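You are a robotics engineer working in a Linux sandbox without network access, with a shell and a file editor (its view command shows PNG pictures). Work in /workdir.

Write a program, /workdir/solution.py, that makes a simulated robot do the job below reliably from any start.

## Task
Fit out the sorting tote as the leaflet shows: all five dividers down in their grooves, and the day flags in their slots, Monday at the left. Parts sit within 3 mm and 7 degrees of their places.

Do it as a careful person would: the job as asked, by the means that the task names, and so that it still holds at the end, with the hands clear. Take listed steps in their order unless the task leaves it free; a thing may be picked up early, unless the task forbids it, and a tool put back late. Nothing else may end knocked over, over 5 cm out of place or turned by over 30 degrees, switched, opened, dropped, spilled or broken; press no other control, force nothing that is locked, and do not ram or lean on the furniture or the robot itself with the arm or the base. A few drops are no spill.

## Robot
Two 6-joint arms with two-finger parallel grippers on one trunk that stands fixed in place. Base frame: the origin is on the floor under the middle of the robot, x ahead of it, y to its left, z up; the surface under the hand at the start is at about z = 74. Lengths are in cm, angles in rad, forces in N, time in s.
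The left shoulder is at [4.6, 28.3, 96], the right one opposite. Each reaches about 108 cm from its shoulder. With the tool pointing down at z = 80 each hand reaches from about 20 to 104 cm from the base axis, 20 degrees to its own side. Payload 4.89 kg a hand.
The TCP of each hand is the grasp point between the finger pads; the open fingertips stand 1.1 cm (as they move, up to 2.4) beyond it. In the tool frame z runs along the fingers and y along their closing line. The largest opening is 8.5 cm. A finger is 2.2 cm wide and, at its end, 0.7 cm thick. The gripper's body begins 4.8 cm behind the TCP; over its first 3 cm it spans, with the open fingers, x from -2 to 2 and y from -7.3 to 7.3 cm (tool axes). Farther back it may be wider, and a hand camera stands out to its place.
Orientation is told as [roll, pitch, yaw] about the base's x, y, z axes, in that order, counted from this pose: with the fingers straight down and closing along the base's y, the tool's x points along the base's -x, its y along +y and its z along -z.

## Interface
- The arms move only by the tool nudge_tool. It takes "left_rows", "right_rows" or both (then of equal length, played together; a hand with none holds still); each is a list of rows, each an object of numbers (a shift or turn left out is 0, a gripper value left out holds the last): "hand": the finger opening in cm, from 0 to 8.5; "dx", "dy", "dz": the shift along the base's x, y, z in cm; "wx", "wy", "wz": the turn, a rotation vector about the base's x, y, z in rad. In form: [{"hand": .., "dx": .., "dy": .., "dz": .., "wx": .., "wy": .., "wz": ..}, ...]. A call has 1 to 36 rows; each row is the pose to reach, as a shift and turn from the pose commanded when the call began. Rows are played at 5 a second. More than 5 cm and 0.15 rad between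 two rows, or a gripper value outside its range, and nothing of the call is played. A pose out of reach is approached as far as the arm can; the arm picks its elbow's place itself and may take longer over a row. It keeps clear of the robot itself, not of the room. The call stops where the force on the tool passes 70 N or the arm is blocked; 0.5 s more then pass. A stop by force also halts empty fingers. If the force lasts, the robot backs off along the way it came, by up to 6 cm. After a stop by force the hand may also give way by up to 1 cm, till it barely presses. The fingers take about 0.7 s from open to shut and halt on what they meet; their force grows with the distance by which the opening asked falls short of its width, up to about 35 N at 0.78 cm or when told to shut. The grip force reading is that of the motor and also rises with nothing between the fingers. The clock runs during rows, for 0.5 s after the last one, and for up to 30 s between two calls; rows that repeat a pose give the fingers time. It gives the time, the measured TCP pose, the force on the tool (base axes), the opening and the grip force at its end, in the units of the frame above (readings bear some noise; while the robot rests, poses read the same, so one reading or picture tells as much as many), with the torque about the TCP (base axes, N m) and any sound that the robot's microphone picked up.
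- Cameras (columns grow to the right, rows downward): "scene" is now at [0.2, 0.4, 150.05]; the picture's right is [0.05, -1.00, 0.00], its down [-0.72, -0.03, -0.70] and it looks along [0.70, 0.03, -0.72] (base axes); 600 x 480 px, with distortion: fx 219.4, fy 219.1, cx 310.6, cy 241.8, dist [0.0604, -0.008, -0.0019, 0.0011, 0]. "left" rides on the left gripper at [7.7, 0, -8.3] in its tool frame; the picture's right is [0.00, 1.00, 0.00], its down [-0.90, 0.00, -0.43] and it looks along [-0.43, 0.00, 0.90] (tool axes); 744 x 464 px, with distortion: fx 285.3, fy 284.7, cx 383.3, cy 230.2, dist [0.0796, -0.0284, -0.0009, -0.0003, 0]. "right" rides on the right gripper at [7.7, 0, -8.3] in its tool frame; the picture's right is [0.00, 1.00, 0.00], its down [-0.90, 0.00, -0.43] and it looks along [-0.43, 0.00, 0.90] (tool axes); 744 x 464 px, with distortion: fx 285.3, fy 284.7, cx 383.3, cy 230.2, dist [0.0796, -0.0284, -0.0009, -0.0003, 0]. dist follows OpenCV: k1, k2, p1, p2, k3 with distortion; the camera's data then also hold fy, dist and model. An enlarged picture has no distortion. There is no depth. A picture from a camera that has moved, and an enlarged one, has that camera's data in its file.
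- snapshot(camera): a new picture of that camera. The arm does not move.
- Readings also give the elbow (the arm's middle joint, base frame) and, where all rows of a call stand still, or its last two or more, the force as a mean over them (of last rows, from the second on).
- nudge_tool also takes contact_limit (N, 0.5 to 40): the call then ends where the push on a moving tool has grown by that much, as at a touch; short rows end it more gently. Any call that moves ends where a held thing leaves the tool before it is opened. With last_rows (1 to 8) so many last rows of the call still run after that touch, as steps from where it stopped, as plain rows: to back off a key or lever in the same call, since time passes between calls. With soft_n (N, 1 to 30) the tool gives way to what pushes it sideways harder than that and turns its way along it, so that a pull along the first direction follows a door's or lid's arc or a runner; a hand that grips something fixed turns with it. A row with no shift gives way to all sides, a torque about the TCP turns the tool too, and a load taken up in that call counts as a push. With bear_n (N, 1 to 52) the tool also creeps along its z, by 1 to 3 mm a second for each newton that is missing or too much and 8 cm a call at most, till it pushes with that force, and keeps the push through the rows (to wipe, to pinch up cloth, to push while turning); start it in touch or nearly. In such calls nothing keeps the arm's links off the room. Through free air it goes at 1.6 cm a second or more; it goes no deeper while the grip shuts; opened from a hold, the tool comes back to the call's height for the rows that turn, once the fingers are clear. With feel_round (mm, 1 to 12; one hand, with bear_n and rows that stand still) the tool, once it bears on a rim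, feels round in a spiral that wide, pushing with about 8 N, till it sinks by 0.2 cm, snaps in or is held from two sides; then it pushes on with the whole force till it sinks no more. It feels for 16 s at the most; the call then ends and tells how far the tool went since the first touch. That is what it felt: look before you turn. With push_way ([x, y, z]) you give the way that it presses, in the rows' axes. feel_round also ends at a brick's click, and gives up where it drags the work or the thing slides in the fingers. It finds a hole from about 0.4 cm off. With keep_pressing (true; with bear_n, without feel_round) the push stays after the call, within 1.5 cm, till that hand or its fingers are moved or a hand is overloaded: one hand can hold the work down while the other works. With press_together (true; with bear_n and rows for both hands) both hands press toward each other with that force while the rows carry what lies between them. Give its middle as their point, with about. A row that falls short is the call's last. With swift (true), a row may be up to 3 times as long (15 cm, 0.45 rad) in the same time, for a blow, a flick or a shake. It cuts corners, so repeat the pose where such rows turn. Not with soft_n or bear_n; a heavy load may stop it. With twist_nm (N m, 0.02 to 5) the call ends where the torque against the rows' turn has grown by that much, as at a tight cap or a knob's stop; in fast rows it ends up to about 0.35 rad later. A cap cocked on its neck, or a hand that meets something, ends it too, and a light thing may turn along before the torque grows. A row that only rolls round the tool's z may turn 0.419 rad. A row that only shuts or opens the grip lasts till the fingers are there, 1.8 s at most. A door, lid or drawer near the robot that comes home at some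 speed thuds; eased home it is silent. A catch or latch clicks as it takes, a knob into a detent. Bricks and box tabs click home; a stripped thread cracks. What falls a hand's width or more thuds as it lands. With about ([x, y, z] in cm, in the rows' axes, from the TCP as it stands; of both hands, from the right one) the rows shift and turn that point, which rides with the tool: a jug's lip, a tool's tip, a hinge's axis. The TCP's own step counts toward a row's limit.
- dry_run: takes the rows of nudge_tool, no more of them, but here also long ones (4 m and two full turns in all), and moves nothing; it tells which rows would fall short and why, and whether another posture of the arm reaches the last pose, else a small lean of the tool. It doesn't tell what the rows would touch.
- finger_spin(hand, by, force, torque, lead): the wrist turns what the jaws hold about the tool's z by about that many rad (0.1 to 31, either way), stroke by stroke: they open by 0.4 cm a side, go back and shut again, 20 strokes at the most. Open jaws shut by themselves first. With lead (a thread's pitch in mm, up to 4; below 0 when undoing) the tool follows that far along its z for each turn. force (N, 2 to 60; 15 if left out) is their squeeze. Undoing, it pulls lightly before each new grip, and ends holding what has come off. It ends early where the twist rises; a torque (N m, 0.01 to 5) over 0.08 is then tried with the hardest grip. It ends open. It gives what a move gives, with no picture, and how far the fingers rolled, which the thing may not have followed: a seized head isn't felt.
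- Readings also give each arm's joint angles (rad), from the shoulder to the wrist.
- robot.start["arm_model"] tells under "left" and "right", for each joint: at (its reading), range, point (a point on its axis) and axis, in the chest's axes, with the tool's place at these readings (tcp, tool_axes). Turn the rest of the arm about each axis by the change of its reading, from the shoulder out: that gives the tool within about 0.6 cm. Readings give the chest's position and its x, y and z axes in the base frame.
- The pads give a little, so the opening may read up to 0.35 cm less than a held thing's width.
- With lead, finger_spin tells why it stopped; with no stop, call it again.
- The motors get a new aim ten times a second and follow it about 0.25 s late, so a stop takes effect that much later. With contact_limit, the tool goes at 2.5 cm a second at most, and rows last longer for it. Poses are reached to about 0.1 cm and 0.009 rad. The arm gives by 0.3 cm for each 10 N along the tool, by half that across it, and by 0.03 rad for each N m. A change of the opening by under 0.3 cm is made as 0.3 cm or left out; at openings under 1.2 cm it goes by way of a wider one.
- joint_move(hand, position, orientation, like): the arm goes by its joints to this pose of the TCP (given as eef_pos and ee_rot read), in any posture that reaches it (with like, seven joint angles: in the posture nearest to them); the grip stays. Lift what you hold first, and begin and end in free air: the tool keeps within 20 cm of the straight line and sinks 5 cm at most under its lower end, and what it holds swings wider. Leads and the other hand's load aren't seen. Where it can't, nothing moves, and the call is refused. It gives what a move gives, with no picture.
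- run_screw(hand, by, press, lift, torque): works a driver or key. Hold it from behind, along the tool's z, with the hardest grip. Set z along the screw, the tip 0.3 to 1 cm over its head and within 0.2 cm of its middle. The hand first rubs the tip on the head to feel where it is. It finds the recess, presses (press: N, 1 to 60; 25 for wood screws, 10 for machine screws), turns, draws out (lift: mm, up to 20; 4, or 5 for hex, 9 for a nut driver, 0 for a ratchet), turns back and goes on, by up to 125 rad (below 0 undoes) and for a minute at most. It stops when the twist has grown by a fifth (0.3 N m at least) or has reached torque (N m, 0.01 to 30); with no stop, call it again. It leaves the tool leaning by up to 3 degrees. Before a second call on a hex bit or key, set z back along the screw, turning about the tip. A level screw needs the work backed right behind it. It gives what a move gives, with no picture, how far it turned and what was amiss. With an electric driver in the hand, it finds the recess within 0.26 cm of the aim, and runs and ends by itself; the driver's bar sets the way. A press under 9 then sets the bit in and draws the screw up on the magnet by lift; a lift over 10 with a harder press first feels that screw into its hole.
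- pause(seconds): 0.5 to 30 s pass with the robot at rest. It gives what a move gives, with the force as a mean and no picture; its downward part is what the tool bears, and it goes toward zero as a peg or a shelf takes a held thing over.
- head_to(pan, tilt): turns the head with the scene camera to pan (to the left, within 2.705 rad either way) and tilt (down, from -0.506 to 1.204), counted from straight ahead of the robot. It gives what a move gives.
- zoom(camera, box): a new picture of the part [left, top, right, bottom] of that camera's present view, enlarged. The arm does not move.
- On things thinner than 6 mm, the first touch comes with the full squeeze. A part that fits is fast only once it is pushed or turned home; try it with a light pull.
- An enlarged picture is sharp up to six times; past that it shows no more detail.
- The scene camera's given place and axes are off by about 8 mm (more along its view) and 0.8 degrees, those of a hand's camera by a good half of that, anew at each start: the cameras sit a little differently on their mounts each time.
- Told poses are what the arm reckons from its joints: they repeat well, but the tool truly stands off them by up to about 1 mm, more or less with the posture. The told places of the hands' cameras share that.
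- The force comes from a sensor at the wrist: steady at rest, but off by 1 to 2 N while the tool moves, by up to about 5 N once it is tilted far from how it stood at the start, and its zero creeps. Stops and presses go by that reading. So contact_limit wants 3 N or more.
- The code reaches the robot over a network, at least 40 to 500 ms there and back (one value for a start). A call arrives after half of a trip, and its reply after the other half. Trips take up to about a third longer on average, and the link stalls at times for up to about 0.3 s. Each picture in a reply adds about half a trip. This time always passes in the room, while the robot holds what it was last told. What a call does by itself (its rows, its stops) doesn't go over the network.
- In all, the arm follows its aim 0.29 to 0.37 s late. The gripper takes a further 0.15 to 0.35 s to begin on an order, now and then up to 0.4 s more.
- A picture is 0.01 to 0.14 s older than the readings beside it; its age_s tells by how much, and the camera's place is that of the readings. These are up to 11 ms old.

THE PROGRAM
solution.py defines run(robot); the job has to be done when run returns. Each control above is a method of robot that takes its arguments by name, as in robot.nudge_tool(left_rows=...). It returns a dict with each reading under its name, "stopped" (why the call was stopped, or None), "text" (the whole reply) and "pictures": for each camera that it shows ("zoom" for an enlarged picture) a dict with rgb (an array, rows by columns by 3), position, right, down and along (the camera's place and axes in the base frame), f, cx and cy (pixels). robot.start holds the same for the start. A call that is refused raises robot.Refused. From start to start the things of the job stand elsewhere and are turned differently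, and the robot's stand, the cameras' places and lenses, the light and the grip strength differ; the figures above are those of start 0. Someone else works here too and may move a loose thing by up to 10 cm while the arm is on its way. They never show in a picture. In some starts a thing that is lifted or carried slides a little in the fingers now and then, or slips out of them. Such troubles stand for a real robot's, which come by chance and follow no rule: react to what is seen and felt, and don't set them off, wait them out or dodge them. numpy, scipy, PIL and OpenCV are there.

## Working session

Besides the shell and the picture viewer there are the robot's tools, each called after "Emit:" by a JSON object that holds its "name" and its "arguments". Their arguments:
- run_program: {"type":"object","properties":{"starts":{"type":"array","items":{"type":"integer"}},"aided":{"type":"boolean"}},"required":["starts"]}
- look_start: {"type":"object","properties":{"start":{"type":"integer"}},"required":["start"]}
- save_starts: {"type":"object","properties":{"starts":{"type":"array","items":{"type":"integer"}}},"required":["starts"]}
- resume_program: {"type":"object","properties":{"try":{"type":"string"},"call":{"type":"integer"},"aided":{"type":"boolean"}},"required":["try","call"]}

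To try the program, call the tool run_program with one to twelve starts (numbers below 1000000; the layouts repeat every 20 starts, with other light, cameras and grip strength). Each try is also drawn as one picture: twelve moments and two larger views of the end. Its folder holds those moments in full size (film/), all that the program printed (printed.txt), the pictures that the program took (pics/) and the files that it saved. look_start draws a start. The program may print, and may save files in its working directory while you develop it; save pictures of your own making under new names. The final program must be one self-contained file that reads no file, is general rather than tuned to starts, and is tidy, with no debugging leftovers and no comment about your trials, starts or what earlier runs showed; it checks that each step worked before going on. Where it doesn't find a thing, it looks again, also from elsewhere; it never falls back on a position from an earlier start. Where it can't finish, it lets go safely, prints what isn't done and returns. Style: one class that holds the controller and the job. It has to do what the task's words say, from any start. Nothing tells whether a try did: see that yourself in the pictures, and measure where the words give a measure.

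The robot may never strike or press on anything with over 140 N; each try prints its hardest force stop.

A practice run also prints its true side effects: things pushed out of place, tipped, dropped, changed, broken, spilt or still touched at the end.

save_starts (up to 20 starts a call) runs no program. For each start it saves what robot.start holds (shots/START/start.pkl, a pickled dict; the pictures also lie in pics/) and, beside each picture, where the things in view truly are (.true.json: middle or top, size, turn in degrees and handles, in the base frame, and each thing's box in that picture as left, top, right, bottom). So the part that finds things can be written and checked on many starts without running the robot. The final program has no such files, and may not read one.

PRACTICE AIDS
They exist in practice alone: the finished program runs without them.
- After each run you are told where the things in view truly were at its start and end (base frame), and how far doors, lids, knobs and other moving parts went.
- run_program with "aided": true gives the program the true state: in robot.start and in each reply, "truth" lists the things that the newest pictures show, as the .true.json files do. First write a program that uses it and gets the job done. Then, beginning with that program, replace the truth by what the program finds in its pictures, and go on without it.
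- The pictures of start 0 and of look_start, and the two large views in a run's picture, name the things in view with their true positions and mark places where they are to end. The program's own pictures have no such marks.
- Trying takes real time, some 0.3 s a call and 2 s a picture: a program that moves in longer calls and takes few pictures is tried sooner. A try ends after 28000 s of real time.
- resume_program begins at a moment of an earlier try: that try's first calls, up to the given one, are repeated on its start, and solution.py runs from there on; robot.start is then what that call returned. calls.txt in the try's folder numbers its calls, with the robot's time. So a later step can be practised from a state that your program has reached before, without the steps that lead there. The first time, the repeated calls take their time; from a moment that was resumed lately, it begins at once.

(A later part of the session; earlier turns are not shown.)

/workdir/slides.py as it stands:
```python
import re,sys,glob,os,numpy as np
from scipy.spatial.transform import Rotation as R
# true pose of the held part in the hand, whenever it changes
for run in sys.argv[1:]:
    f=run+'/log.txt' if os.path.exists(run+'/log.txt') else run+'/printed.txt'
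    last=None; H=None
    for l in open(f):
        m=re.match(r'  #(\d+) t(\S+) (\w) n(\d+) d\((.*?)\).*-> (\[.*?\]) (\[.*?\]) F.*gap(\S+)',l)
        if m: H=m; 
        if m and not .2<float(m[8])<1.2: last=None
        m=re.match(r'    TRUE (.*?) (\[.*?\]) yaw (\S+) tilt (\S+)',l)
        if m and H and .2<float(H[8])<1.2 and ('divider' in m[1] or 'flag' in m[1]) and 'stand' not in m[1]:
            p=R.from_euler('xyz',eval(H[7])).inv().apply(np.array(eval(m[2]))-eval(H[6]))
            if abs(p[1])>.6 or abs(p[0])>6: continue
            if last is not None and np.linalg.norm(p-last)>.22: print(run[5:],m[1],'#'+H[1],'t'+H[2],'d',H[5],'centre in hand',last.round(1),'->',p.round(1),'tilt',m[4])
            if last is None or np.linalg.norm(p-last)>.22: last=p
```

View /workdir/v/m.jpg

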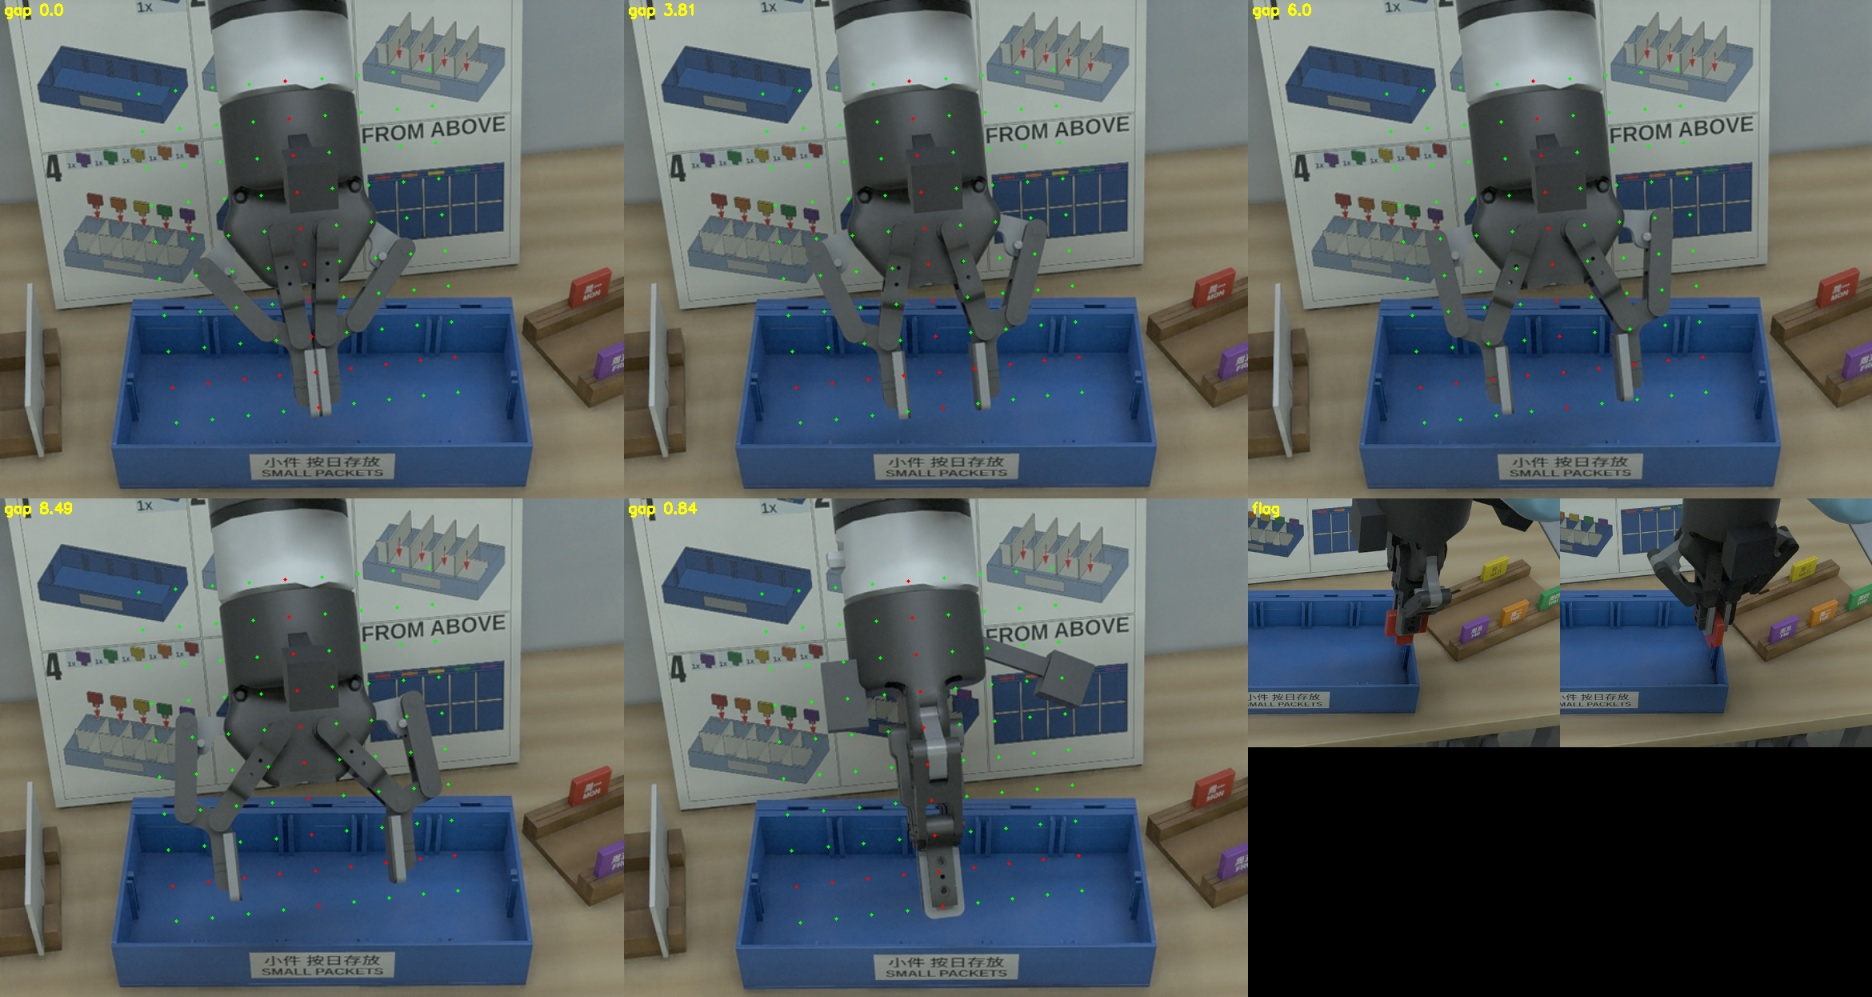

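Emit:
{"name": "run_program", "arguments": {"starts": [0,2,3,4,5,9,10,13,14,15,16,17], "aided": true}}

```text
start 0: the program ran to its end; ended at 502 s after 275 calls; force stops 0; side effects: none; picture: runs/010_start0/film.png
truly, at the start (base frame, cm): sorting tote middle [70.7, -1.7, 76.5], turned -91.0 degrees; long divider middle [73.9, 37.3, 77.8], turned -11.0 degrees; short divider middle [73.1, 33.4, 77.8], turned -11.0 degrees; short divider middle [72.4, 29.5, 77.8], turned -11.0 degrees; short divider middle [71.6, 25.5, 77.8], turned -11.0 degrees; short divider middle [70.8, 21.6, 77.8], turned -11.0 degrees; red day flag middle [70.3, -29.2, 77.0], turned -93.0 degrees; orange day flag middle [62.2, -31.9, 77.0], turned -93.0 degrees; yellow day flag middle [70.0, -35.4, 77.0], turned -93.0 degrees; green day flag middle [61.8, -38.0, 77.0], turned -93.0 degrees; purple day flag middle [62.5, -25.7, 77.0], turned -93.0 degrees; divider stand middle [72.4, 29.5, 75.2], turned -101.0 degrees; return label middle [60.9, -54.5, 81.5], turned -90.0 degrees; flag stand middle [66.2, -32.1, 75.1], turned -93.0 degrees; label feeder middle [64.9, -54.5, 77.7], turned -90.0 degrees; charger box middle [48.3, -54.5, 75.0], turned -94.0 degrees
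truly, at the end (base frame, cm): sorting tote middle [70.0, -1.4, 76.5], turned -91.0 degrees; long divider middle [69.2, -1.4, 77.4], turned -91.0 degrees; short divider middle [69.1, -4.5, 77.4], turned -1.0 degrees; short divider middle [69.0, -10.7, 77.4], turned -1.0 degrees; short divider middle [69.2, 1.7, 77.4], turned -1.0 degrees; short divider middle [69.4, 7.9, 77.4], turned -1.0 degrees; red day flag middle [77.4, 10.8, 79.7], turned -91.0 degrees; orange day flag middle [77.3, 4.7, 79.7], turned -91.0 degrees; yellow day flag middle [77.2, -1.5, 79.7], turned -91.0 degrees; green day flag middle [77.1, -7.8, 79.7], turned -91.0 degrees; purple day flag middle [77.0, -14.0, 79.7], turned -91.0 degrees; return label middle [60.9, -54.5, 81.5], turned -90.0 degrees; folded orange t-shirt middle [48.4, 57.7, 77.0], turned -89.0 degrees; charger box middle [48.3, -54.5, 75.0], turned -94.0 degrees; folded orange t-shirt middle [48.9, 58.2, 75.0], turned -91.0 degrees; earphone box middle [38.3, -54.5, 74.9], turned -87.0 degrees
real 516 cpu 14

start 2: the program ran to its end; ended at 567 s after 281 calls; force stops 0; side effects: none; picture: runs/010_start2/film.png
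truly, at the start (base frame, cm): sorting tote middle [62.2, 9.1, 76.5], turned -97.0 degrees; long divider middle [68.9, 49.2, 77.8], turned 1.0 degrees; short divider middle [68.9, 45.2, 77.8], turned 1.0 degrees; short divider middle [69.0, 41.2, 77.8], turned 1.0 degrees; short divider middle [69.1, 37.2, 77.8], turned 1.0 degrees; short divider middle [69.2, 33.2, 77.8], turned 1.0 degrees; red day flag middle [69.7, -19.3, 77.0], turned -94.0 degrees; orange day flag middle [61.5, -21.8, 77.0], turned -94.0 degrees; yellow day flag middle [69.3, -25.5, 77.0], turned -94.0 degrees; green day flag middle [61.1, -28.0, 77.0], turned -94.0 degrees; purple day flag middle [62.0, -15.7, 77.0], turned -94.0 degrees; flag stand middle [65.5, -22.1, 75.1], turned -94.0 degrees; return label middle [50.9, -44.5, 81.5], turned -90.0 degrees; label feeder middle [54.9, -44.5, 77.7], turned -90.0 degrees; divider stand middle [69.0, 41.2, 75.2], turned -89.0 degrees; leaflet middle [81.7, 8.0, 88.2], turned -90.0 degrees
truly, at the end (base frame, cm): sorting tote middle [61.6, 9.3, 76.5], turned -97.0 degrees; long divider middle [60.8, 9.4, 77.4], turned -97.0 degrees; short divider middle [59.6, 0.2, 77.4], turned -7.0 degrees; short divider middle [60.4, 6.3, 77.4], turned -7.0 degrees; short divider middle [61.1, 12.5, 77.4], turned -7.0 degrees; short divider middle [61.9, 18.7, 77.4], turned -7.0 degrees; red day flag middle [70.2, 20.7, 79.7], turned -97.0 degrees; orange day flag middle [69.5, 14.6, 79.7], turned -97.0 degrees; yellow day flag middle [68.7, 8.4, 79.7], turned -97.0 degrees; green day flag middle [67.9, 2.3, 79.7], turned -97.0 degrees; purple day flag middle [67.2, -3.9, 79.7], turned -97.0 degrees; return label middle [50.9, -44.5, 81.5], turned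 -90.0 degrees; label feeder middle [54.9, -44.5, 77.7], turned -90.0 degrees; charger box middle [38.3, -44.5, 75.0], turned -94.0 degrees; brown mailer left inner wall middle [37.3, -57.5, 74.1], turned to 0.0 degrees (shut 90.0, open 0.0); brown mailer left wall top middle [37.3, -61.1, 74.1], turned to 0.0 degrees (shut 90.0, open 0.0)
truly, parts that move: brown mailer left inner wall turns from 90 (shut) to 0 (open) degrees: 0 at the start, 0 to 0 on the way, 0 at the end; brown mailer left wall top turns from 90 (shut) to 0 (open) degrees: 0 at the start, 0 to 0 on the way, 0 at the end
real 577 cpu 18

start 3: the program ran to its end; ended at 500 s after 287 calls; force stops 0; side effects: none; picture: runs/010_start3/film.png
truly, at the start (base frame, cm): sorting tote middle [64.8, -1.2, 76.5], turned -89.0 degrees; long divider middle [70.4, 37.4, 77.8], turned -2.0 degrees; short divider middle [70.2, 33.4, 77.8], turned -2.0 degrees; short divider middle [70.1, 29.4, 77.8], turned -2.0 degrees; short divider middle [69.9, 25.4, 77.8], turned -2.0 degrees; short divider middle [69.8, 21.4, 77.8], turned -2.0 degrees; red day flag middle [65.3, -25.5, 77.0], turned -59.0 degrees; orange day flag middle [60.0, -32.3, 77.0], turned -59.0 degrees; yellow day flag middle [68.5, -30.8, 77.0], turned -59.0 degrees; green day flag middle [63.2, -37.6, 77.0], turned -59.0 degrees; purple day flag middle [56.8, -27.0, 77.0], turned -59.0 degrees; flag stand middle [63.5, -30.2, 75.1], turned -59.0 degrees; return label middle [55.9, -54.5, 81.5], turned -90.0 degrees; label feeder middle [59.9, -54.5, 77.7], turned -90.0 degrees; leaflet middle [85.7, -9.9, 88.2], turned -89.0 degrees; charger box middle [43.3, -54.5, 75.0], turned -94.0 degrees
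truly, at the end (base frame, cm): sorting tote middle [64.0, -1.1, 76.5], turned -89.0 degrees; long divider middle [63.2, -1.2, 77.4], turned -89.0 degrees; short divider middle [63.2, -4.2, 77.4], turned 2.0 degrees; short divider middle [63.4, -10.4, 77.4], turned 2.0 degrees; short divider middle [63.2, 1.9, 77.4], turned 1.0 degrees; short divider middle [63.0, 8.1, 77.4], turned 1.0 degrees; red day flag middle [70.9, 11.4, 79.7], turned -89.0 degrees; orange day flag middle [71.1, 5.2, 79.7], turned -89.0 degrees; yellow day flag middle [71.2, -1.0, 79.7], turned -89.0 degrees; green day flag middle [71.3, -7.2, 79.7], turned -89.0 degrees; purple day flag middle [71.5, -13.3, 79.7], turned -89.0 degrees; return label middle [55.9, -54.5, 81.5], turned -90.0 degrees; folded orange t-shirt middle [43.4, 57.7, 77.0], turned -89.0 degrees; label feeder middle [59.9, -54.5, 77.7], turned -90.0 degrees; charger box middle [43.3, -54.5, 75.0], turned -94.0 degrees; folded orange t-shirt middle [43.9, 58.2, 75.0], turned -91.0 degrees
real 517 cpu 14

start 4: the program ran to its end; ended at 564 s after 280 calls; force stops 0; side effects: none; picture: runs/010_start4/film.png
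truly, at the start (base frame, cm): sorting tote middle [58.7, 3.0, 76.5], turned -84.0 degrees; long divider middle [64.3, 43.0, 77.8], turned -8.0 degrees; short divider middle [63.8, 39.0, 77.8], turned -8.0 degrees; short divider middle [63.2, 35.1, 77.8], turned -8.0 degrees; short divider middle [62.7, 31.1, 77.8], turned -8.0 degrees; short divider middle [62.2, 27.1, 77.8], turned -8.0 degrees; red day flag middle [67.8, -24.4, 77.0], turned -88.0 degrees; orange day flag middle [59.9, -27.8, 77.0], turned -88.0 degrees; yellow day flag middle [68.0, -30.6, 77.0], turned -88.0 degrees; green day flag middle [60.2, -34.0, 77.0], turned -88.0 degrees; purple day flag middle [59.7, -21.6, 77.0], turned -88.0 degrees; flag stand middle [63.9, -27.6, 75.1], turned -88.0 degrees; divider stand middle [63.2, 35.1, 75.2], turned -98.0 degrees; leaflet middle [79.0, 0.6, 88.2], turned -91.0 degrees; return label middle [50.9, -49.5, 81.5], turned -90.0 degrees; label feeder middle [54.9, -49.5, 77.7], turned -90.0 degrees
truly, at the end (base frame, cm): sorting tote middle [58.0, 3.2, 76.5], turned -84.0 degrees; long divider middle [57.2, 3.1, 77.4], turned -84.0 degrees; short divider middle [56.9, 6.2, 77.4], turned 5.0 degrees; short divider middle [56.3, 12.4, 77.4], turned 5.0 degrees; short divider middle [58.1, -6.2, 77.4], turned 6.0 degrees; short divider middle [57.4, 0.0, 77.4], turned 6.0 degrees; red day flag middle [64.0, 16.2, 79.7], turned -84.0 degrees; orange day flag middle [64.6, 10.0, 79.7], turned -84.0 degrees; yellow day flag middle [65.2, 3.9, 79.7], turned -84.0 degrees; green day flag middle [65.7, -2.3, 79.7], turned -84.0 degrees; purple day flag middle [66.4, -8.5, 79.7], turned -84.0 degrees; return label middle [50.9, -49.5, 81.5], turned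 -90.0 degrees; label feeder middle [54.9, -49.5, 77.7], turned -90.0 degrees; charger box middle [38.3, -49.5, 75.0], turned -94.0 degrees; folded orange t-shirt middle [38.4, 62.7, 77.0], turned -89.0 degrees; divider stand middle [63.2, 35.1, 75.2], turned -98.0 degrees
real 575 cpu 14

start 5: the program ran to its end; ended at 567 s after 279 calls; force stops 0; side effects: none; picture: runs/010_start5/film.png
truly, at the start (base frame, cm): sorting tote middle [56.3, 5.7, 76.5], turned -87.0 degrees; long divider middle [66.1, 44.6, 77.8], turned -5.0 degrees; short divider middle [65.7, 40.6, 77.8], turned -5.0 degrees; short divider middle [65.4, 36.6, 77.8], turned -5.0 degrees; short divider middle [65.0, 32.7, 77.8], turned -5.0 degrees; short divider middle [64.6, 28.7, 77.8], turned -5.0 degrees; red day flag middle [61.3, -21.0, 77.0], turned -59.0 degrees; orange day flag middle [56.0, -27.8, 77.0], turned -59.0 degrees; yellow day flag middle [64.5, -26.4, 77.0], turned -59.0 degrees; green day flag middle [59.2, -33.1, 77.0], turned -59.0 degrees; purple day flag middle [52.8, -22.5, 77.0], turned -59.0 degrees; divider stand middle [65.4, 36.6, 75.2], turned -95.0 degrees; flag stand middle [59.4, -25.8, 75.1], turned -59.0 degrees; leaflet middle [79.9, -4.2, 88.2], turned -85.0 degrees; label feeder middle [54.9, -49.5, 77.7], turned -90.0 degrees; return label middle [50.9, -49.5, 81.5], turned -90.0 degrees
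truly, at the end (base frame, cm): sorting tote middle [55.5, 5.9, 76.5], turned -88.0 degrees; long divider middle [54.7, 5.9, 77.4], turned -88.0 degrees; short divider middle [54.5, 9.0, 77.4], turned 2.0 degrees; short divider middle [54.8, 2.8, 77.4], turned 2.0 degrees; short divider middle [55.0, -3.4, 77.4], turned 3.0 degrees; short divider middle [54.3, 15.2, 77.4], turned 2.0 degrees; red day flag middle [62.2, 18.6, 79.7], turned -88.0 degrees; orange day flag middle [62.4, 12.4, 79.7], turned -88.0 degrees; yellow day flag middle [62.7, 6.3, 79.7], turned -88.0 degrees; green day flag middle [62.9, 0.1, 79.7], turned -88.0 degrees; purple day flag middle [63.2, -6.2, 79.7], turned -88.0 degrees; return label middle [50.9, -49.5, 81.5], turned -90.0 degrees; label feeder middle [54.9, -49.5, 77.7], turned -90.0 degrees; charger box middle [38.3, -49.5, 75.0], turned -94.0 degrees; folded orange t-shirt middle [38.3, 62.7, 77.0], turned -89.0 degrees; folded orange t-shirt middle [38.9, 63.3, 75.0], turned -91.0 degrees
real 564 cpu 14

start 9: the program ran to its end; ended at 532 s after 306 calls; force stops 0; side effects: none; picture: runs/010_start9/film.png
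truly, at the start (base frame, cm): sorting tote middle [59.5, 5.1, 76.5], turned -81.0 degrees; long divider middle [67.8, 44.6, 77.8], turned -4.0 degrees; short divider middle [67.6, 40.6, 77.8], turned -4.0 degrees; short divider middle [67.3, 36.6, 77.8], turned -4.0 degrees; short divider middle [67.0, 32.6, 77.8], turned -4.0 degrees; short divider middle [66.8, 28.6, 77.8], turned -4.0 degrees; red day flag middle [61.2, -23.1, 77.0], turned -110.0 degrees; orange day flag middle [52.6, -23.3, 77.0], turned -110.0 degrees; yellow day flag middle [59.1, -29.0, 77.0], turned -110.0 degrees; green day flag middle [50.5, -29.2, 77.0], turned -110.0 degrees; purple day flag middle [54.7, -17.5, 77.0], turned -110.0 degrees; flag stand middle [56.3, -24.7, 75.1], turned -110.0 degrees; divider stand middle [67.3, 36.6, 75.2], turned -94.0 degrees; return label middle [50.9, -49.5, 81.5], turned -90.0 degrees; leaflet middle [81.7, 3.0, 88.2], turned -90.0 degrees; label feeder middle [54.9, -49.5, 77.7], turned -90.0 degrees
truly, at the end (base frame, cm): sorting tote middle [58.9, 5.1, 76.5], turned -81.0 degrees; long divider middle [58.1, 5.0, 77.4], turned -81.0 degrees; short divider middle [58.6, 1.9, 77.4], turned 9.0 degrees; short divider middle [59.6, -4.2, 77.4], turned 9.0 degrees; short divider middle [57.6, 8.1, 77.4], turned 9.0 degrees; short divider middle [56.6, 14.2, 77.4], turned 9.0 degrees; red day flag middle [64.0, 18.5, 79.7], turned -81.0 degrees; orange day flag middle [65.0, 12.4, 79.7], turned -81.0 degrees; yellow day flag middle [66.0, 6.3, 79.7], turned -81.0 degrees; green day flag middle [67.0, 0.2, 79.7], turned -81.0 degrees; purple day flag middle [68.0, -5.9, 79.7], turned -81.0 degrees; return label middle [50.9, -49.5, 81.5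], turned -90.0 degrees; label feeder middle [54.9, -49.5, 77.7], turned -90.0 degrees; charger box middle [38.3, -49.5, 75.0], turned -94.0 degrees; folded orange t-shirt middle [38.4, 62.7, 77.0], turned -89.0 degrees; folded orange t-shirt middle [38.9, 63.2, 75.0], turned -91.0 degrees
real 557 cpu 22

start 10: the program ran to its end; ended at 584 s after 277 calls; force stops 0; side effects: none; picture: runs/010_start10/film.png
truly, at the start (base frame, cm): sorting tote middle [66.7, -6.8, 76.5], turned -90.0 degrees; long divider middle [70.1, 33.4, 77.8], turned 1.0 degrees; short divider middle [70.2, 29.4, 77.8], turned 1.0 degrees; short divider middle [70.2, 25.4, 77.8], turned 1.0 degrees; short divider middle [70.3, 21.4, 77.8], turned 1.0 degrees; short divider middle [70.3, 17.4, 77.8], turned 1.0 degrees; red day flag middle [72.2, -31.1, 77.0], turned -82.0 degrees; orange day flag middle [64.8, -35.3, 77.0], turned -82.0 degrees; yellow day flag middle [73.1, -37.2, 77.0], turned -82.0 degrees; green day flag middle [65.6, -41.4, 77.0], turned -82.0 degrees; purple day flag middle [63.9, -29.1, 77.0], turned -82.0 degrees; divider stand middle [70.2, 25.4, 75.2], turned -89.0 degrees; flag stand middle [68.7, -34.7, 75.1], turned -82.0 degrees; leaflet middle [86.6, -5.7, 88.2], turned -91.0 degrees; return label middle [55.9, -59.5, 81.5], turned -90.0 degrees; label feeder middle [59.9, -59.5, 77.7], turned -90.0 degrees
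truly, at the end (base frame, cm): sorting tote middle [66.0, -6.6, 76.5], turned -90.0 degrees; long divider middle [65.2, -6.6, 77.4], turned -90.0 degrees; short divider middle [65.1, -15.9, 77.4], turned 0.0 degrees; short divider middle [65.2, -3.4, 77.4], turned -1.0 degrees; short divider middle [65.2, -9.7, 77.4], turned 0.0 degrees; short divider middle [65.2, 2.7, 77.4], turned -1.0 degrees; red day flag middle [73.3, 5.8, 79.7], turned -90.0 degrees; orange day flag middle [73.2, -0.4, 79.7], turned -91.0 degrees; yellow day flag middle [73.2, -6.6, 79.7], turned -91.0 degrees; green day flag middle [73.2, -12.8, 79.7], turned -91.0 degrees; purple day flag middle [73.1, -19.0, 79.7], turned -91.0 degrees; return label middle [55.9, -59.5, 81.5], turned -90.0 degrees; folded orange t-shirt middle [43.3, 52.7, 77.0], turned -89.0 degrees; folded orange t-shirt middle [43.9, 53.3, 75.0], turned -91.0 degrees; label feeder middle [59.9, -59.5, 77.7], turned -90.0 degrees; charger box middle [43.3, -59.5, 75.0], turned -94.0 degrees
real 578 cpu 14

start 13: the program ran to its end; ended at 466 s after 280 calls; force stops 0; side effects: none; picture: runs/010_start13/film.png
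truly, at the start (base frame, cm): sorting tote middle [62.1, -2.0, 76.5], turned -90.0 degrees; long divider middle [70.9, 35.5, 77.8], turned -16.0 degrees; short divider middle [69.8, 31.7, 77.8], turned -16.0 degrees; short divider middle [68.7, 27.8, 77.8], turned -16.0 degrees; short divider middle [67.6, 24.0, 77.8], turned -16.0 degrees; short divider middle [66.5, 20.1, 77.8], turned -16.0 degrees; red day flag middle [68.7, -29.4, 77.0], turned -114.0 degrees; orange day flag middle [60.1, -29.0, 77.0], turned -114.0 degrees; yellow day flag middle [66.2, -35.1, 77.0], turned -114.0 degrees; green day flag middle [57.6, -34.7, 77.0], turned -114.0 degrees; purple day flag middle [62.6, -23.4, 77.0], turned -114.0 degrees; divider stand middle [68.7, 27.8, 75.2], turned -106.0 degrees; return label middle [55.9, -54.5, 81.5], turned -90.0 degrees; label feeder middle [59.9, -54.5, 77.7], turned -90.0 degrees; leaflet middle [83.3, -5.8, 88.2], turned -88.0 degrees; flag stand middle [63.8, -30.6, 75.1], turned -114.0 degrees
truly, at the end (base frame, cm): sorting tote middle [61.4, -1.8, 76.5], turned -90.0 degrees; long divider middle [60.6, -1.8, 77.4], turned -90.0 degrees; short divider middle [60.6, -4.9, 77.4], turned 0.0 degrees; short divider middle [60.7, 7.5, 77.4], turned -1.0 degrees; short divider middle [60.5, -11.1, 77.4], turned 0.0 degrees; short divider middle [60.6, 1.3, 77.4], turned -1.0 degrees; red day flag middle [68.7, 10.5, 79.7], turned -90.0 degrees; orange day flag middle [68.7, 4.3, 79.7], turned -90.0 degrees; yellow day flag middle [68.6, -1.8, 79.7], turned -90.0 degrees; green day flag middle [68.6, -8.0, 79.7], turned -90.0 degrees; purple day flag middle [68.5, -14.2, 79.7], turned -90.0 degrees; return label middle [55.9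, -54.5, 81.5], turned -90.0 degrees; folded orange t-shirt middle [43.4, 57.7, 77.0], turned -89.0 degrees; label feeder middle [59.9, -54.5, 77.7], turned -90.0 degrees; charger box middle [43.3, -54.5, 75.0], turned -94.0 degrees; folded orange t-shirt middle [43.9, 58.2, 75.0], turned -91.0 degrees
real 498 cpu 14

start 14: the program ran to its end; ended at 141 s after 57 calls; force stops 0; side effects: none; picture: runs/010_start14/film.png
truly, at the start (base frame, cm): sorting tote middle [62.2, -12.1, 76.5], turned -92.0 degrees; long divider middle [64.0, 24.2, 77.8], turned 2.0 degrees; short divider middle [64.1, 20.2, 77.8], turned 2.0 degrees; short divider middle [64.2, 16.2, 77.8], turned 2.0 degrees; short divider middle [64.3, 12.2, 77.8], turned 2.0 degrees; short divider middle [64.4, 8.2, 77.8], turned 2.0 degrees; red day flag middle [62.1, -35.8, 77.0], turned -71.0 degrees; orange day flag middle [55.5, -41.4, 77.0], turned -71.0 degrees; yellow day flag middle [64.1, -41.7, 77.0], turned -71.0 degrees; green day flag middle [57.6, -47.3, 77.0], turned -71.0 degrees; purple day flag middle [53.5, -35.5, 77.0], turned -71.0 degrees; divider stand middle [64.2, 16.2, 75.2], turned -88.0 degrees; leaflet middle [81.7, -12.0, 88.2], turned -90.0 degrees; flag stand middle [59.3, -40.1, 75.1], turned -71.0 degrees; return label middle [50.9, -64.5, 81.5], turned -90.0 degrees; label feeder middle [54.9, -64.5, 77.7], turned -90.0 degrees
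truly, at the end (base frame, cm): sorting tote middle [62.3, -11.9, 76.5], turned -92.0 degrees; long divider middle [61.5, -11.9, 77.4], turned -92.0 degrees; short divider middle [64.1, 20.2, 77.8], turned 2.0 degrees; short divider middle [64.2, 16.2, 77.8], turned 2.0 degrees; short divider middle [64.3, 12.2, 77.8], turned 2.0 degrees; short divider middle [64.4, 8.2, 77.8], turned 2.0 degrees; red day flag middle [62.1, -35.8, 77.0], turned -71.0 degrees; orange day flag middle [55.5, -41.4, 77.0], turned -71.0 degrees; yellow day flag middle [64.1, -41.7, 77.0], turned -71.0 degrees; green day flag middle [57.6, -47.3, 77.0], turned -71.0 degrees; purple day flag middle [53.5, -35.5, 77.0], turned -71.0 degrees; folded orange t-shirt middle [38.4, 47.7, 77.0], turned -89.0 degrees; return label middle [50.9, -64.5, 81.5], turned -90.0 degrees; folded orange t-shirt middle [38.9, 48.2, 75.0], turned -91.0 degrees; flag stand middle [59.3, -40.1, 75.1], turned -71.0 degrees; label feeder middle [54.9, -64.5, 77.7], turned -90.0 degrees
Not done: long divider
real 138 cpu 4

start 15: the program ran to its end; ended at 555 s after 275 calls; force stops 0; side effects: none; picture: runs/010_start15/film.png
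truly, at the start (base frame, cm): sorting tote middle [66.7, -12.3, 76.5], turned -92.0 degrees; long divider middle [68.9, 27.5, 77.8], turned 5.0 degrees; short divider middle [69.2, 23.5, 77.8], turned 5.0 degrees; short divider middle [69.6, 19.5, 77.8], turned 5.0 degrees; short divider middle [70.0, 15.5, 77.8], turned 5.0 degrees; short divider middle [70.3, 11.6, 77.8], turned 5.0 degrees; red day flag middle [63.1, -37.5, 77.0], turned -80.0 degrees; orange day flag middle [55.7, -41.9, 77.0], turned -80.0 degrees; yellow day flag middle [64.1, -43.6, 77.0], turned -80.0 degrees; green day flag middle [56.7, -48.0, 77.0], turned -80.0 degrees; purple day flag middle [54.7, -35.8, 77.0], turned -80.0 degrees; flag stand middle [59.7, -41.2, 75.1], turned -80.0 degrees; divider stand middle [69.6, 19.5, 75.2], turned -85.0 degrees; return label middle [55.9, -64.5, 81.5], turned -90.0 degrees; label feeder middle [59.9, -64.5, 77.7], turned -90.0 degrees; leaflet middle [86.7, -12.0, 88.2], turned -90.0 degrees
truly, at the end (base frame, cm): sorting tote middle [65.9, -12.0, 76.5], turned -92.0 degrees; long divider middle [65.1, -12.0, 77.4], turned -92.0 degrees; short divider middle [65.0, -15.1, 77.4], turned -2.0 degrees; short divider middle [65.2, -8.9, 77.4], turned -2.0 degrees; short divider middle [64.8, -21.3, 77.4], turned -2.0 degrees; short divider middle [65.5, -2.7, 77.4], turned -2.0 degrees; red day flag middle [73.6, 0.1, 79.7], turned -92.0 degrees; orange day flag middle [73.3, -6.0, 79.7], turned -92.0 degrees; yellow day flag middle [73.2, -12.3, 79.7], turned -92.0 degrees; green day flag middle [73.0, -18.5, 79.7], turned -92.0 degrees; purple day flag middle [72.7, -24.7, 79.7], turned -92.0 degrees; folded orange t-shirt middle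 [43.3, 47.7, 77.0], turned -89.0 degrees; folded orange t-shirt middle [43.9, 48.3, 75.0], turned -91.0 degrees; return label middle [55.9, -64.5, 81.5], turned -90.0 degrees; flag stand middle [59.7, -41.2, 75.1], turned -80.0 degrees; label feeder middle [59.9, -64.5, 77.7], turned -90.0 degrees
real 553 cpu 14

start 16: the program ran to its end; ended at 595 s after 292 calls; force stops 0; side effects: none; picture: runs/010_start16/film.png
truly, at the start (base frame, cm): sorting tote middle [63.7, 1.7, 76.5], turned -100.0 degrees; long divider middle [72.2, 38.8, 77.8], turned 9.0 degrees; short divider middle [72.9, 34.9, 77.8], turned 9.0 degrees; short divider middle [73.5, 30.9, 77.8], turned 9.0 degrees; short divider middle [74.1, 27.0, 77.8], turned 9.0 degrees; short divider middle [74.7, 23.0, 77.8], turned 9.0 degrees; red day flag middle [71.5, -24.0, 77.0], turned -70.0 degrees; orange day flag middle [65.0, -29.6, 77.0], turned -70.0 degrees; yellow day flag middle [73.6, -29.8, 77.0], turned -70.0 degrees; green day flag middle [67.1, -35.4, 77.0], turned -70.0 degrees; purple day flag middle [62.9, -23.7, 77.0], turned -70.0 degrees; flag stand middle [68.8, -28.2, 75.1], turned -70.0 degrees; divider stand middle [73.5, 30.9, 75.2], turned -81.0 degrees; return label middle [55.9, -54.5, 81.5], turned -90.0 degrees; label feeder middle [59.9, -54.5, 77.7], turned -90.0 degrees; leaflet middle [86.1, -5.2, 88.2], turned -90.0 degrees
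truly, at the end (base frame, cm): sorting tote middle [63.0, 2.0, 76.5], turned -100.0 degrees; long divider middle [62.2, 2.1, 77.4], turned -100.0 degrees; short divider middle [61.7, -1.0, 77.4], turned -10.0 degrees; short divider middle [60.6, -7.0, 77.4], turned -10.0 degrees; short divider middle [62.7, 5.2, 77.4], turned -10.0 degrees; short divider middle [63.9, 11.3, 77.4], turned -10.0 degrees; red day flag middle [72.3, 12.9, 79.7], turned -100.0 degrees; orange day flag middle [71.2, 6.8, 79.7], turned -100.0 degrees; yellow day flag middle [70.1, 0.7, 79.7], turned -100.0 degrees; green day flag middle [69.0, -5.5, 79.7], turned -100.0 degrees; purple day flag middle [67.9, -11.6, 79.7], turned -100.0 degrees; return label middle [55.9, -54.5, 81.5], turned -90.0 degrees; folded orange t-shirt middle [43.4, 57.7, 77.0], turned -89.0 degrees; label feeder middle [59.9, -54.5, 77.7], turned -90.0 degrees; charger box middle [43.3, -54.5, 75.0], turned -94.0 degrees; folded orange t-shirt middle [43.9, 58.2, 75.0], turned -91.0 degrees
real 592 cpu 18

start 17: the program ran to its end; ended at 527 s after 279 calls; force stops 0; side effects: none; picture: runs/010_start17/film.png
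truly, at the start (base frame, cm): sorting tote middle [60.6, -6.0, 76.5], turned -97.0 degrees; long divider middle [67.8, 34.1, 77.8], turned 4.0 degrees; short divider middle [68.1, 30.1, 77.8], turned 4.0 degrees; short divider middle [68.3, 26.1, 77.8], turned 4.0 degrees; short divider middle [68.6, 22.1, 77.8], turned 4.0 degrees; short divider middle [68.8, 18.1, 77.8], turned 4.0 degrees; red day flag middle [66.8, -33.3, 77.0], turned -96.0 degrees; orange day flag middle [58.5, -35.5, 77.0], turned -96.0 degrees; yellow day flag middle [66.1, -39.4, 77.0], turned -96.0 degrees; green day flag middle [57.8, -41.7, 77.0], turned -96.0 degrees; purple day flag middle [59.1, -29.3, 77.0], turned -96.0 degrees; flag stand middle [62.4, -35.9, 75.1], turned -96.0 degrees; divider stand middle [68.3, 26.1, 75.2], turned -86.0 degrees; return label middle [50.9, -59.5, 81.5], turned -90.0 degrees; label feeder middle [54.9, -59.5, 77.7], turned -90.0 degrees; leaflet middle [80.3, -11.3, 88.2], turned -91.0 degrees
truly, at the end (base frame, cm): sorting tote middle [59.9, -5.6, 76.5], turned -97.0 degrees; long divider middle [59.0, -5.6, 77.4], turned -97.0 degrees; short divider middle [58.0, -14.8, 77.4], turned -7.0 degrees; short divider middle [59.4, -2.5, 77.4], turned -7.0 degrees; short divider middle [58.7, -8.6, 77.4], turned -7.0 degrees; short divider middle [60.1, 3.7, 77.4], turned -7.0 degrees; red day flag middle [68.5, 5.8, 79.7], turned -97.0 degrees; orange day flag middle [67.8, -0.3, 79.7], turned -97.0 degrees; yellow day flag middle [67.0, -6.5, 79.7], turned -97.0 degrees; green day flag middle [66.3, -12.6, 79.7], turned -97.0 degrees; purple day flag middle [65.6, -18.8, 79.7], turned -97.0 degrees; return label middle [50.9, -59.5,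 81.5], turned -90.0 degrees; folded orange t-shirt middle [38.3, 52.7, 77.0], turned -89.0 degrees; label feeder middle [54.9, -59.5, 77.7], turned -90.0 degrees; folded orange t-shirt middle [38.9, 53.3, 75.0], turned -91.0 degrees; charger box middle [38.3, -59.5, 75.0], turned -94.0 degrees
real 541 cpu 16
```

```bash
cd /workdir && tail -22 runs/010_start14/log.txt | cut -c1-240; python3 slides.py runs/010*; grep -c "" runs/010*/log.txt | tr '\n' ' '; grep -H "= False\|= None" runs/010*/log.txt | cut -c1-90
```

```text
  #47 t116.8 l n9 d(0.00,0.07,-0.45)  cl10 -> [61.49, -11.99, 84.59] [-0.003, 0.019, -1.597] F[0.6, -0.3, -0.5] T[-0.02, 0.08, -0.01] gap0.41  
    TRUE long divider [61.5, -11.8, 81.2] yaw -92.0 tilt 1 [78.0, 84.5] was [61.5, -12.2, 81.8] -91.0
   rel [-0.24 -0.02 4.15 | -0.003 0.001 0.001] want [-0.30 0.00 4.15 | 0.000 0.000 0.000]
  #48 t119.3 l n7 d(-0.00,-0.05,-1.15)  cl7 -> [61.54, -12.0, 83.48] [-0.003, 0.019, -1.597] F[-0.1, -0.3, -0.3] T[0.05, -0.02, 0.0] gap0.41  
    TRUE long divider [61.5, -11.9, 80.1] yaw -92.0 tilt 1 [76.9, 83.4] was [61.5, -11.8, 81.2] -92.0
   rel [-0.23 0.03 3.04 | -0.003 0.001 0.001] want [-0.25 0.00 3.00 | 0.000 0.000 0.000]
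> enter long divider = True held [-0.04 0.01 -6.04 | 0.000 -0.018 0.001]
  #49 t123.3 l n16 d(-0.00,0.00,-3.60)  cl12 -> [61.55, -12.03, 80.74] [0.0, 0.009, -1.599] F[-0.2, 0.4, 1.2] T[-0.08, 0.0, 0.01] gap0.41 STOP  the force on the tool changed by as muc 
    TRUE long divider [61.5, -11.9, 77.4] yaw -92.0 tilt 0 [74.4, 80.4] was [61.5, -11.9, 80.1] -92.0
   rel [-0.14 0.06 0.30 | 0.000 -0.009 -0.001] want [-0.25 0.00 -0.60 | 0.000 0.000 0.000]
  #50 t126.0 l n13 d(0.00,0.00,5.70)  cl -> [61.54, -12.03, 85.52] [0.0, 0.007, -1.599] F[-0.2, -0.3, 0.3] T[0.05, -0.02, -0.01] gap0.0 STOP  the held thing left the tool; the comma 
  #51 t127.7 l n3 d(-0.05,-0.19,0.92)  cl6 -> [61.51, -12.22, 86.45] [0.0, 0.017, -1.599] F[-0.6, -0.3, -0.1] T[0.04, -0.07, -0.02] gap0.0  
   rel [0.00 0.02 6.01 | 0.000 -0.001 -0.001] want [0.00 0.00 6.00 | 0.000 0.000 0.000]
> insert long divider = False held [-0.04 0.01 -6.04 | 0.000 -0.018 0.001]
> install long divider = False held [-0.04 0.01 -6.04 | 0.000 -0.018 0.001]
Not done: long divider
  #52 t129.4 l n3 d(0.00,0.00,3.56)  cl -> [61.5, -12.21, 90.02] [0.0, 0.017, -1.599] F[0.1, -0.2, 0.1] T[0.02, 0.01, 0.0] gap0.0  
  #53 t135.8 l n27 d(-13.49,58.22,9.99)  cl -> [47.96, 45.99, 99.96] [0.002, -0.003, -0.004] F[0.1, -0.6, 0.2] T[0.09, 0.02, 0.01] gap0.0  
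  #54 t137.3 r n2 d(0.00,-0.00,0.02)  cl -> [48.0, -45.98, 99.95] [0.0, 0.006, -0.004] F[-0.2, 0.3, -0.9] T[-0.05, -0.01, -0.01] gap8.53  
  #56 t139.4 l n2 d(0.01,0.00,0.01)  cl -> [47.97, 45.98, 99.96] [0.002, -0.003, -0.004] F[0.0, -0.4, 0.2] T[0.06, 0.01, 0.01] gap0.0  
  #57 t140.9 r n2 d(0.00,-0.01,0.02)  cl -> [48.0, -45.98, 99.95] [0.0, 0.006, -0.004] F[-0.1, 0.4, -0.8] T[-0.07, -0.01, -0.01] gap8.53  
real 138 cpu 4
010_start13 short divider #93 t175.0 d 0.00,-37.11,-0.00 centre in hand [ 2.1 -0.1 -2.7] -> [ 1.9 -0.  -3. ] tilt 4
010_start13 red day flag #174 t303.9 d -9.18,0.00,0.00 centre in hand [ 0.  -0.  -2.4] -> [-0.  -0.  -2.7] tilt 0
010_start13 purple day flag #267 t448.1 d -0.01,9.12,-0.00 centre in hand [-0.   0.  -2.5] -> [-0.1  0.  -2.8] tilt 0
010_start14 long divider #38 t101.6 d 0.01,-36.37,0.00 centre in hand [-0.2 -0.1 -2.8] -> [-0.1 -0.  -3.3] tilt 0
010_start16 short divider #68 t159.6 d 0.00,-37.39,-0.01 centre in hand [ 2.   0.  -2.7] -> [ 2.  -0.1 -3. ] tilt 3
010_start16 yellow day flag #236 t491.6 d -0.01,0.00,-3.28 centre in hand [-0.   0.  -2.5] -> [-0.1  0.1 -2.8] tilt 0
010_start16 green day flag #257 t531.3 d 0.00,30.02,0.01 centre in hand [ 0.   0.  -2.4] -> [ 0.   0.1 -3. ] tilt 0
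010_start9 long divider #52 t109.8 d -17.37,0.00,0.00 centre in hand [-0.1 -0.  -2.7] -> [-0.   0.1 -3.1] tilt 0
runs/010_start0/log.txt:508 runs/010_start10/log.txt:519 runs/010_start13/log.txt:518 runs/010_start14/log.txt:93 runs/010_start15/log.txt:508 runs/010_start16/log.txt:559 runs/010_start17/log.txt:537 runs/010_start2/log.txt:543 runs/010_start3/log.txt:522 runs/010_start4/log.txt:521 runs/010_start5/log.txt:519 runs/010_start9/log.txt:591 runs/010_start0/log.txt:> calibrate_scene  = None 
runs/010_start0/log.txt:> seated short divider 2 = False held [1.91 0.01 -5.75 | 0.001 0.0
runs/010_start10/log.txt:> calibrate_scene  = None 
runs/010_start13/log.txt:> calibrate_scene  = None 
runs/010_start13/log.txt:> seated short divider 3 = False held [2.09 0.02 -5.81 | 0.001 0.
runs/010_start14/log.txt:> calibrate_scene  = None 
runs/010_start14/log.txt:> insert long divider = False held [-0.04 0.01 -6.04 | 0.000 -0.0
runs/010_start14/log.txt:> install long divider = False held [-0.04 0.01 -6.04 | 0.000 -0.
runs/010_start15/log.txt:> calibrate_scene  = None 
runs/010_start16/log.txt:> calibrate_scene  = None 
runs/010_start16/log.txt:> fetch short divider 3 = False held [2.04 0.00 -5.79 | 0.000 0.0
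runs/010_start17/log.txt:> calibrate_scene  = None 
runs/010_start2/log.txt:> calibrate_scene  = None 
runs/010_start3/log.txt:> calibrate_scene  = None 
runs/010_start3/log.txt:> seated long divider = False held [0.09 0.01 -6.07 | -0.002 -0.01
runs/010_start3/log.txt:> fetch short divider 3 = False held [2.14 0.00 -5.80 | 0.000 -0.0
runs/010_start3/log.txt:> seated short divider 4 = False held [2.08 0.04 -5.84 | -0.001 -0
runs/010_start4/log.txt:> calibrate_scene  = None 
runs/010_start4/log.txt:> seated short divider 4 = False held [2.13 0.01 -5.83 | -0.001 0.
runs/010_start5/log.txt:> calibrate_scene  = None 
runs/010_start9/log.txt:> calibrate_scene  = None 
runs/010_start9/log.txt:> fetch long divider = False held [0.02 0.00 -5.85 | 0.000 -0.001 
```

```bash
cd /workdir && for s in 16 3 9; do echo == $s; grep -B7 -A1 "> fetch.*False" runs/010_start$s/log.txt | cut -c1-260; done; grep -h "left the tool" runs/010*/log.txt | cut -c1-100; cat runs/010_start14/calls.txt | sed -n 49,52p | cut -c1-400
```

```text
== 16
> search short divider 3 = [74.12 26.91 74.78 | -0.003 0.001 0.151] 
  #115 t250.9 l n11 d(15.62,-10.87,-11.41) 2.6 cl -> [75.05, 27.08, 87.58] [-0.002, 0.0, 0.148] F[-0.1, 0.4, 0.5] T[-0.05, 0.01, 0.02] gap2.59  
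 fit54 [39] short grey [74.08 26.94 74.76 | -0.004 0.000 0.151] d[-0.03 0.04 -0.02 | -0.002 -0.000 0.000] seen 280 share 1.00 span 1.0 sp [0.039 0.036 0.035 0.001 0.003 0.001]
  #117 t253.1 l n3 d(-3.02,-0.41,-3.52)  cl -> [72.06, 26.64, 84.07] [-0.002, -0.002, 0.148] F[0.2, -0.4, 0.4] T[0.06, 0.03, 0.02] gap2.59  
  #118 t255.9 l n9 d(-0.02,-0.01,-3.50)  cl6 -> [72.04, 26.65, 80.53] [-0.002, 0.0, 0.148] F[0.2, -0.1, 0.2] T[0.02, 0.06, 0.03] gap2.59  
  #119 t257.7 l n1 d(0.00,0.00,0.00) 0.0 cl -> [72.05, 26.65, 80.54] [-0.002, -0.002, 0.148] F[0.1, 0.2, 0.4] T[-0.01, 0.02, 0.04] gap0.41  
  #120 t260.0 l n9 d(0.00,0.00,9.00)  cl -> [71.99, 26.64, 89.19] [-0.002, -0.002, 0.148] F[0.0, 0.3, 0.5] T[-0.05, 0.04, -0.02] gap0.0 STOP  the held thing left the tool; the comma 
> fetch short divider 3 = False held [2.04 0.00 -5.79 | 0.000 0.002 0.000]
  #121 t261.4 l n2 d(0.00,0.00,0.81)  cl -> [72.02, 26.64, 90.0] [-0.002, -0.002, 0.148] F[0.1, 0.0, 0.4] T[0.01, 0.04, -0.01] gap0.0  
== 3
  #113 t209.2 l n10 d(10.32,-13.52,-11.41) 2.6 cl -> [70.67, 21.36, 87.61] [-0.002, 0.005, -0.038] F[-0.5, 0.1, -0.1] T[-0.02, -0.06, -0.02] gap2.59  
 fit29 [38] short grey [69.76 21.41 74.77 | -0.003 0.002 -0.041] d[-0.04 0.04 -0.01 | -0.000 0.001 -0.000] seen 194 share 1.00 span 1.0 sp [0.039 0.039 0.036 0.003 0.003 0.001]
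  #115 t210.8 l n3 d(-3.02,0.16,-3.51)  cl -> [67.67, 21.52, 84.15] [-0.002, 0.004, -0.038] F[0.1, -0.3, 0.2] T[0.02, 0.01, 0.02] gap2.59  
  #116 t213.3 l n9 d(-0.00,-0.01,-3.52)  cl6 -> [67.65, 21.52, 80.58] [-0.002, 0.005, -0.047] F[0.0, 0.1, 0.1] T[-0.03, 0.0, 0.02] gap2.59  
  #117 t214.8 l n1 d(0.00,0.00,0.00) 0.0 cl -> [67.65, 21.52, 80.58] [-0.002, 0.005, -0.047] F[0.0, 0.1, 0.3] T[-0.03, -0.01, 0.02] gap0.4  
  #118 t216.9 l n9 d(0.00,0.00,9.00)  cl -> [67.68, 21.53, 89.56] [-0.002, 0.003, -0.047] F[-0.1, -0.2, 0.3] T[0.02, -0.01, -0.01] gap0.0 STOP  the held thing left the tool; the comma 
    TRUE short divider [69.5, 21.4, 77.8] yaw -3.0 tilt 0 [74.8, 80.8] 
> fetch short divider 3 = False held [2.14 0.00 -5.80 | 0.000 -0.003 0.000]
  #119 t219.1 l n7 d(-7.30,3.36,9.44) 8.5 cl -> [60.34, 24.89, 98.97] [0.003, 0.002, -0.002] F[0.0, -0.2, -0.1] T[0.03, 0.0, -0.01] gap8.51  
== 9
> search long divider = [67.87 44.59 74.82 | 0.003 0.000 -0.067] 
  #33 t75.6 l n8 d(7.33,9.30,-11.37) 2.6 cl -> [70.86, 44.4, 87.62] [-0.002, 0.002, -0.063] F[-0.2, 0.1, 0.5] T[0.01, -0.03, 0.01] gap2.6  
 fit31 [15] long grey [67.83 44.58 74.82 | -0.000 0.001 -0.067] d[-0.04 -0.01 -0.00 | -0.004 0.000 -0.000] seen 231 share 0.83 span 0.7 sp [0.041 0.037 0.049 0.001 0.003 0.001]
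  #35 t77.2 l n3 d(-3.03,0.22,-3.50)  cl -> [67.87, 44.63, 84.14] [-0.002, 0.002, -0.063] F[0.1, 0.3, 0.4] T[-0.02, -0.02, -0.01] gap2.6  
  #36 t79.8 l n9 d(-0.01,-0.01,-3.51)  cl6 -> [67.83, 44.62, 80.68] [-0.002, 0.002, -0.072] F[-0.1, -0.1, 0.3] T[0.0, 0.0, 0.02] gap2.6  
  #37 t81.4 l n1 d(0.00,0.00,0.00) 0.0 cl -> [67.82, 44.61, 80.67] [-0.002, 0.002, -0.072] F[-0.2, 0.1, 0.4] T[-0.03, 0.01, 0.02] gap0.39  
  #38 t83.1 l n9 d(0.00,0.00,9.00)  cl -> [67.86, 44.63, 87.48] [-0.002, 0.0, -0.072] F[-0.3, 0.4, -0.6] T[-0.04, -0.01, 0.0] gap0.0 STOP  the held thing left the tool; the comma 
> fetch long divider = False held [0.02 0.00 -5.85 | 0.000 -0.001 0.000]
  #39 t84.5 l n3 d(0.00,0.00,2.52)  cl -> [67.83, 44.6, 90.0] [-0.002, 0.002, -0.072] F[0.1, 0.2, -0.5] T[-0.02, 0.03, -0.02] gap0.0  
  #50 t126.0 l n13 d(0.00,0.00,5.70)  cl -> [61.54, -12.03, 85.52] [0.0, 0.007, -1.599] F[-0.2, -0.3
  #120 t260.0 l n9 d(0.00,0.00,9.00)  cl -> [71.99, 26.64, 89.19] [-0.002, -0.002, 0.148] F[0.0, 0.3
  #118 t216.9 l n9 d(0.00,0.00,9.00)  cl -> [67.68, 21.53, 89.56] [-0.002, 0.003, -0.047] F[-0.1, -0
  #38 t83.1 l n9 d(0.00,0.00,9.00)  cl -> [67.86, 44.63, 87.48] [-0.002, 0.0, -0.072] F[-0.3, 0.4, -
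49 123.3 s nudge_tool
50 126.0 s nudge_tool
51 127.7 s nudge_tool
52 129.4 s nudge_tool
```

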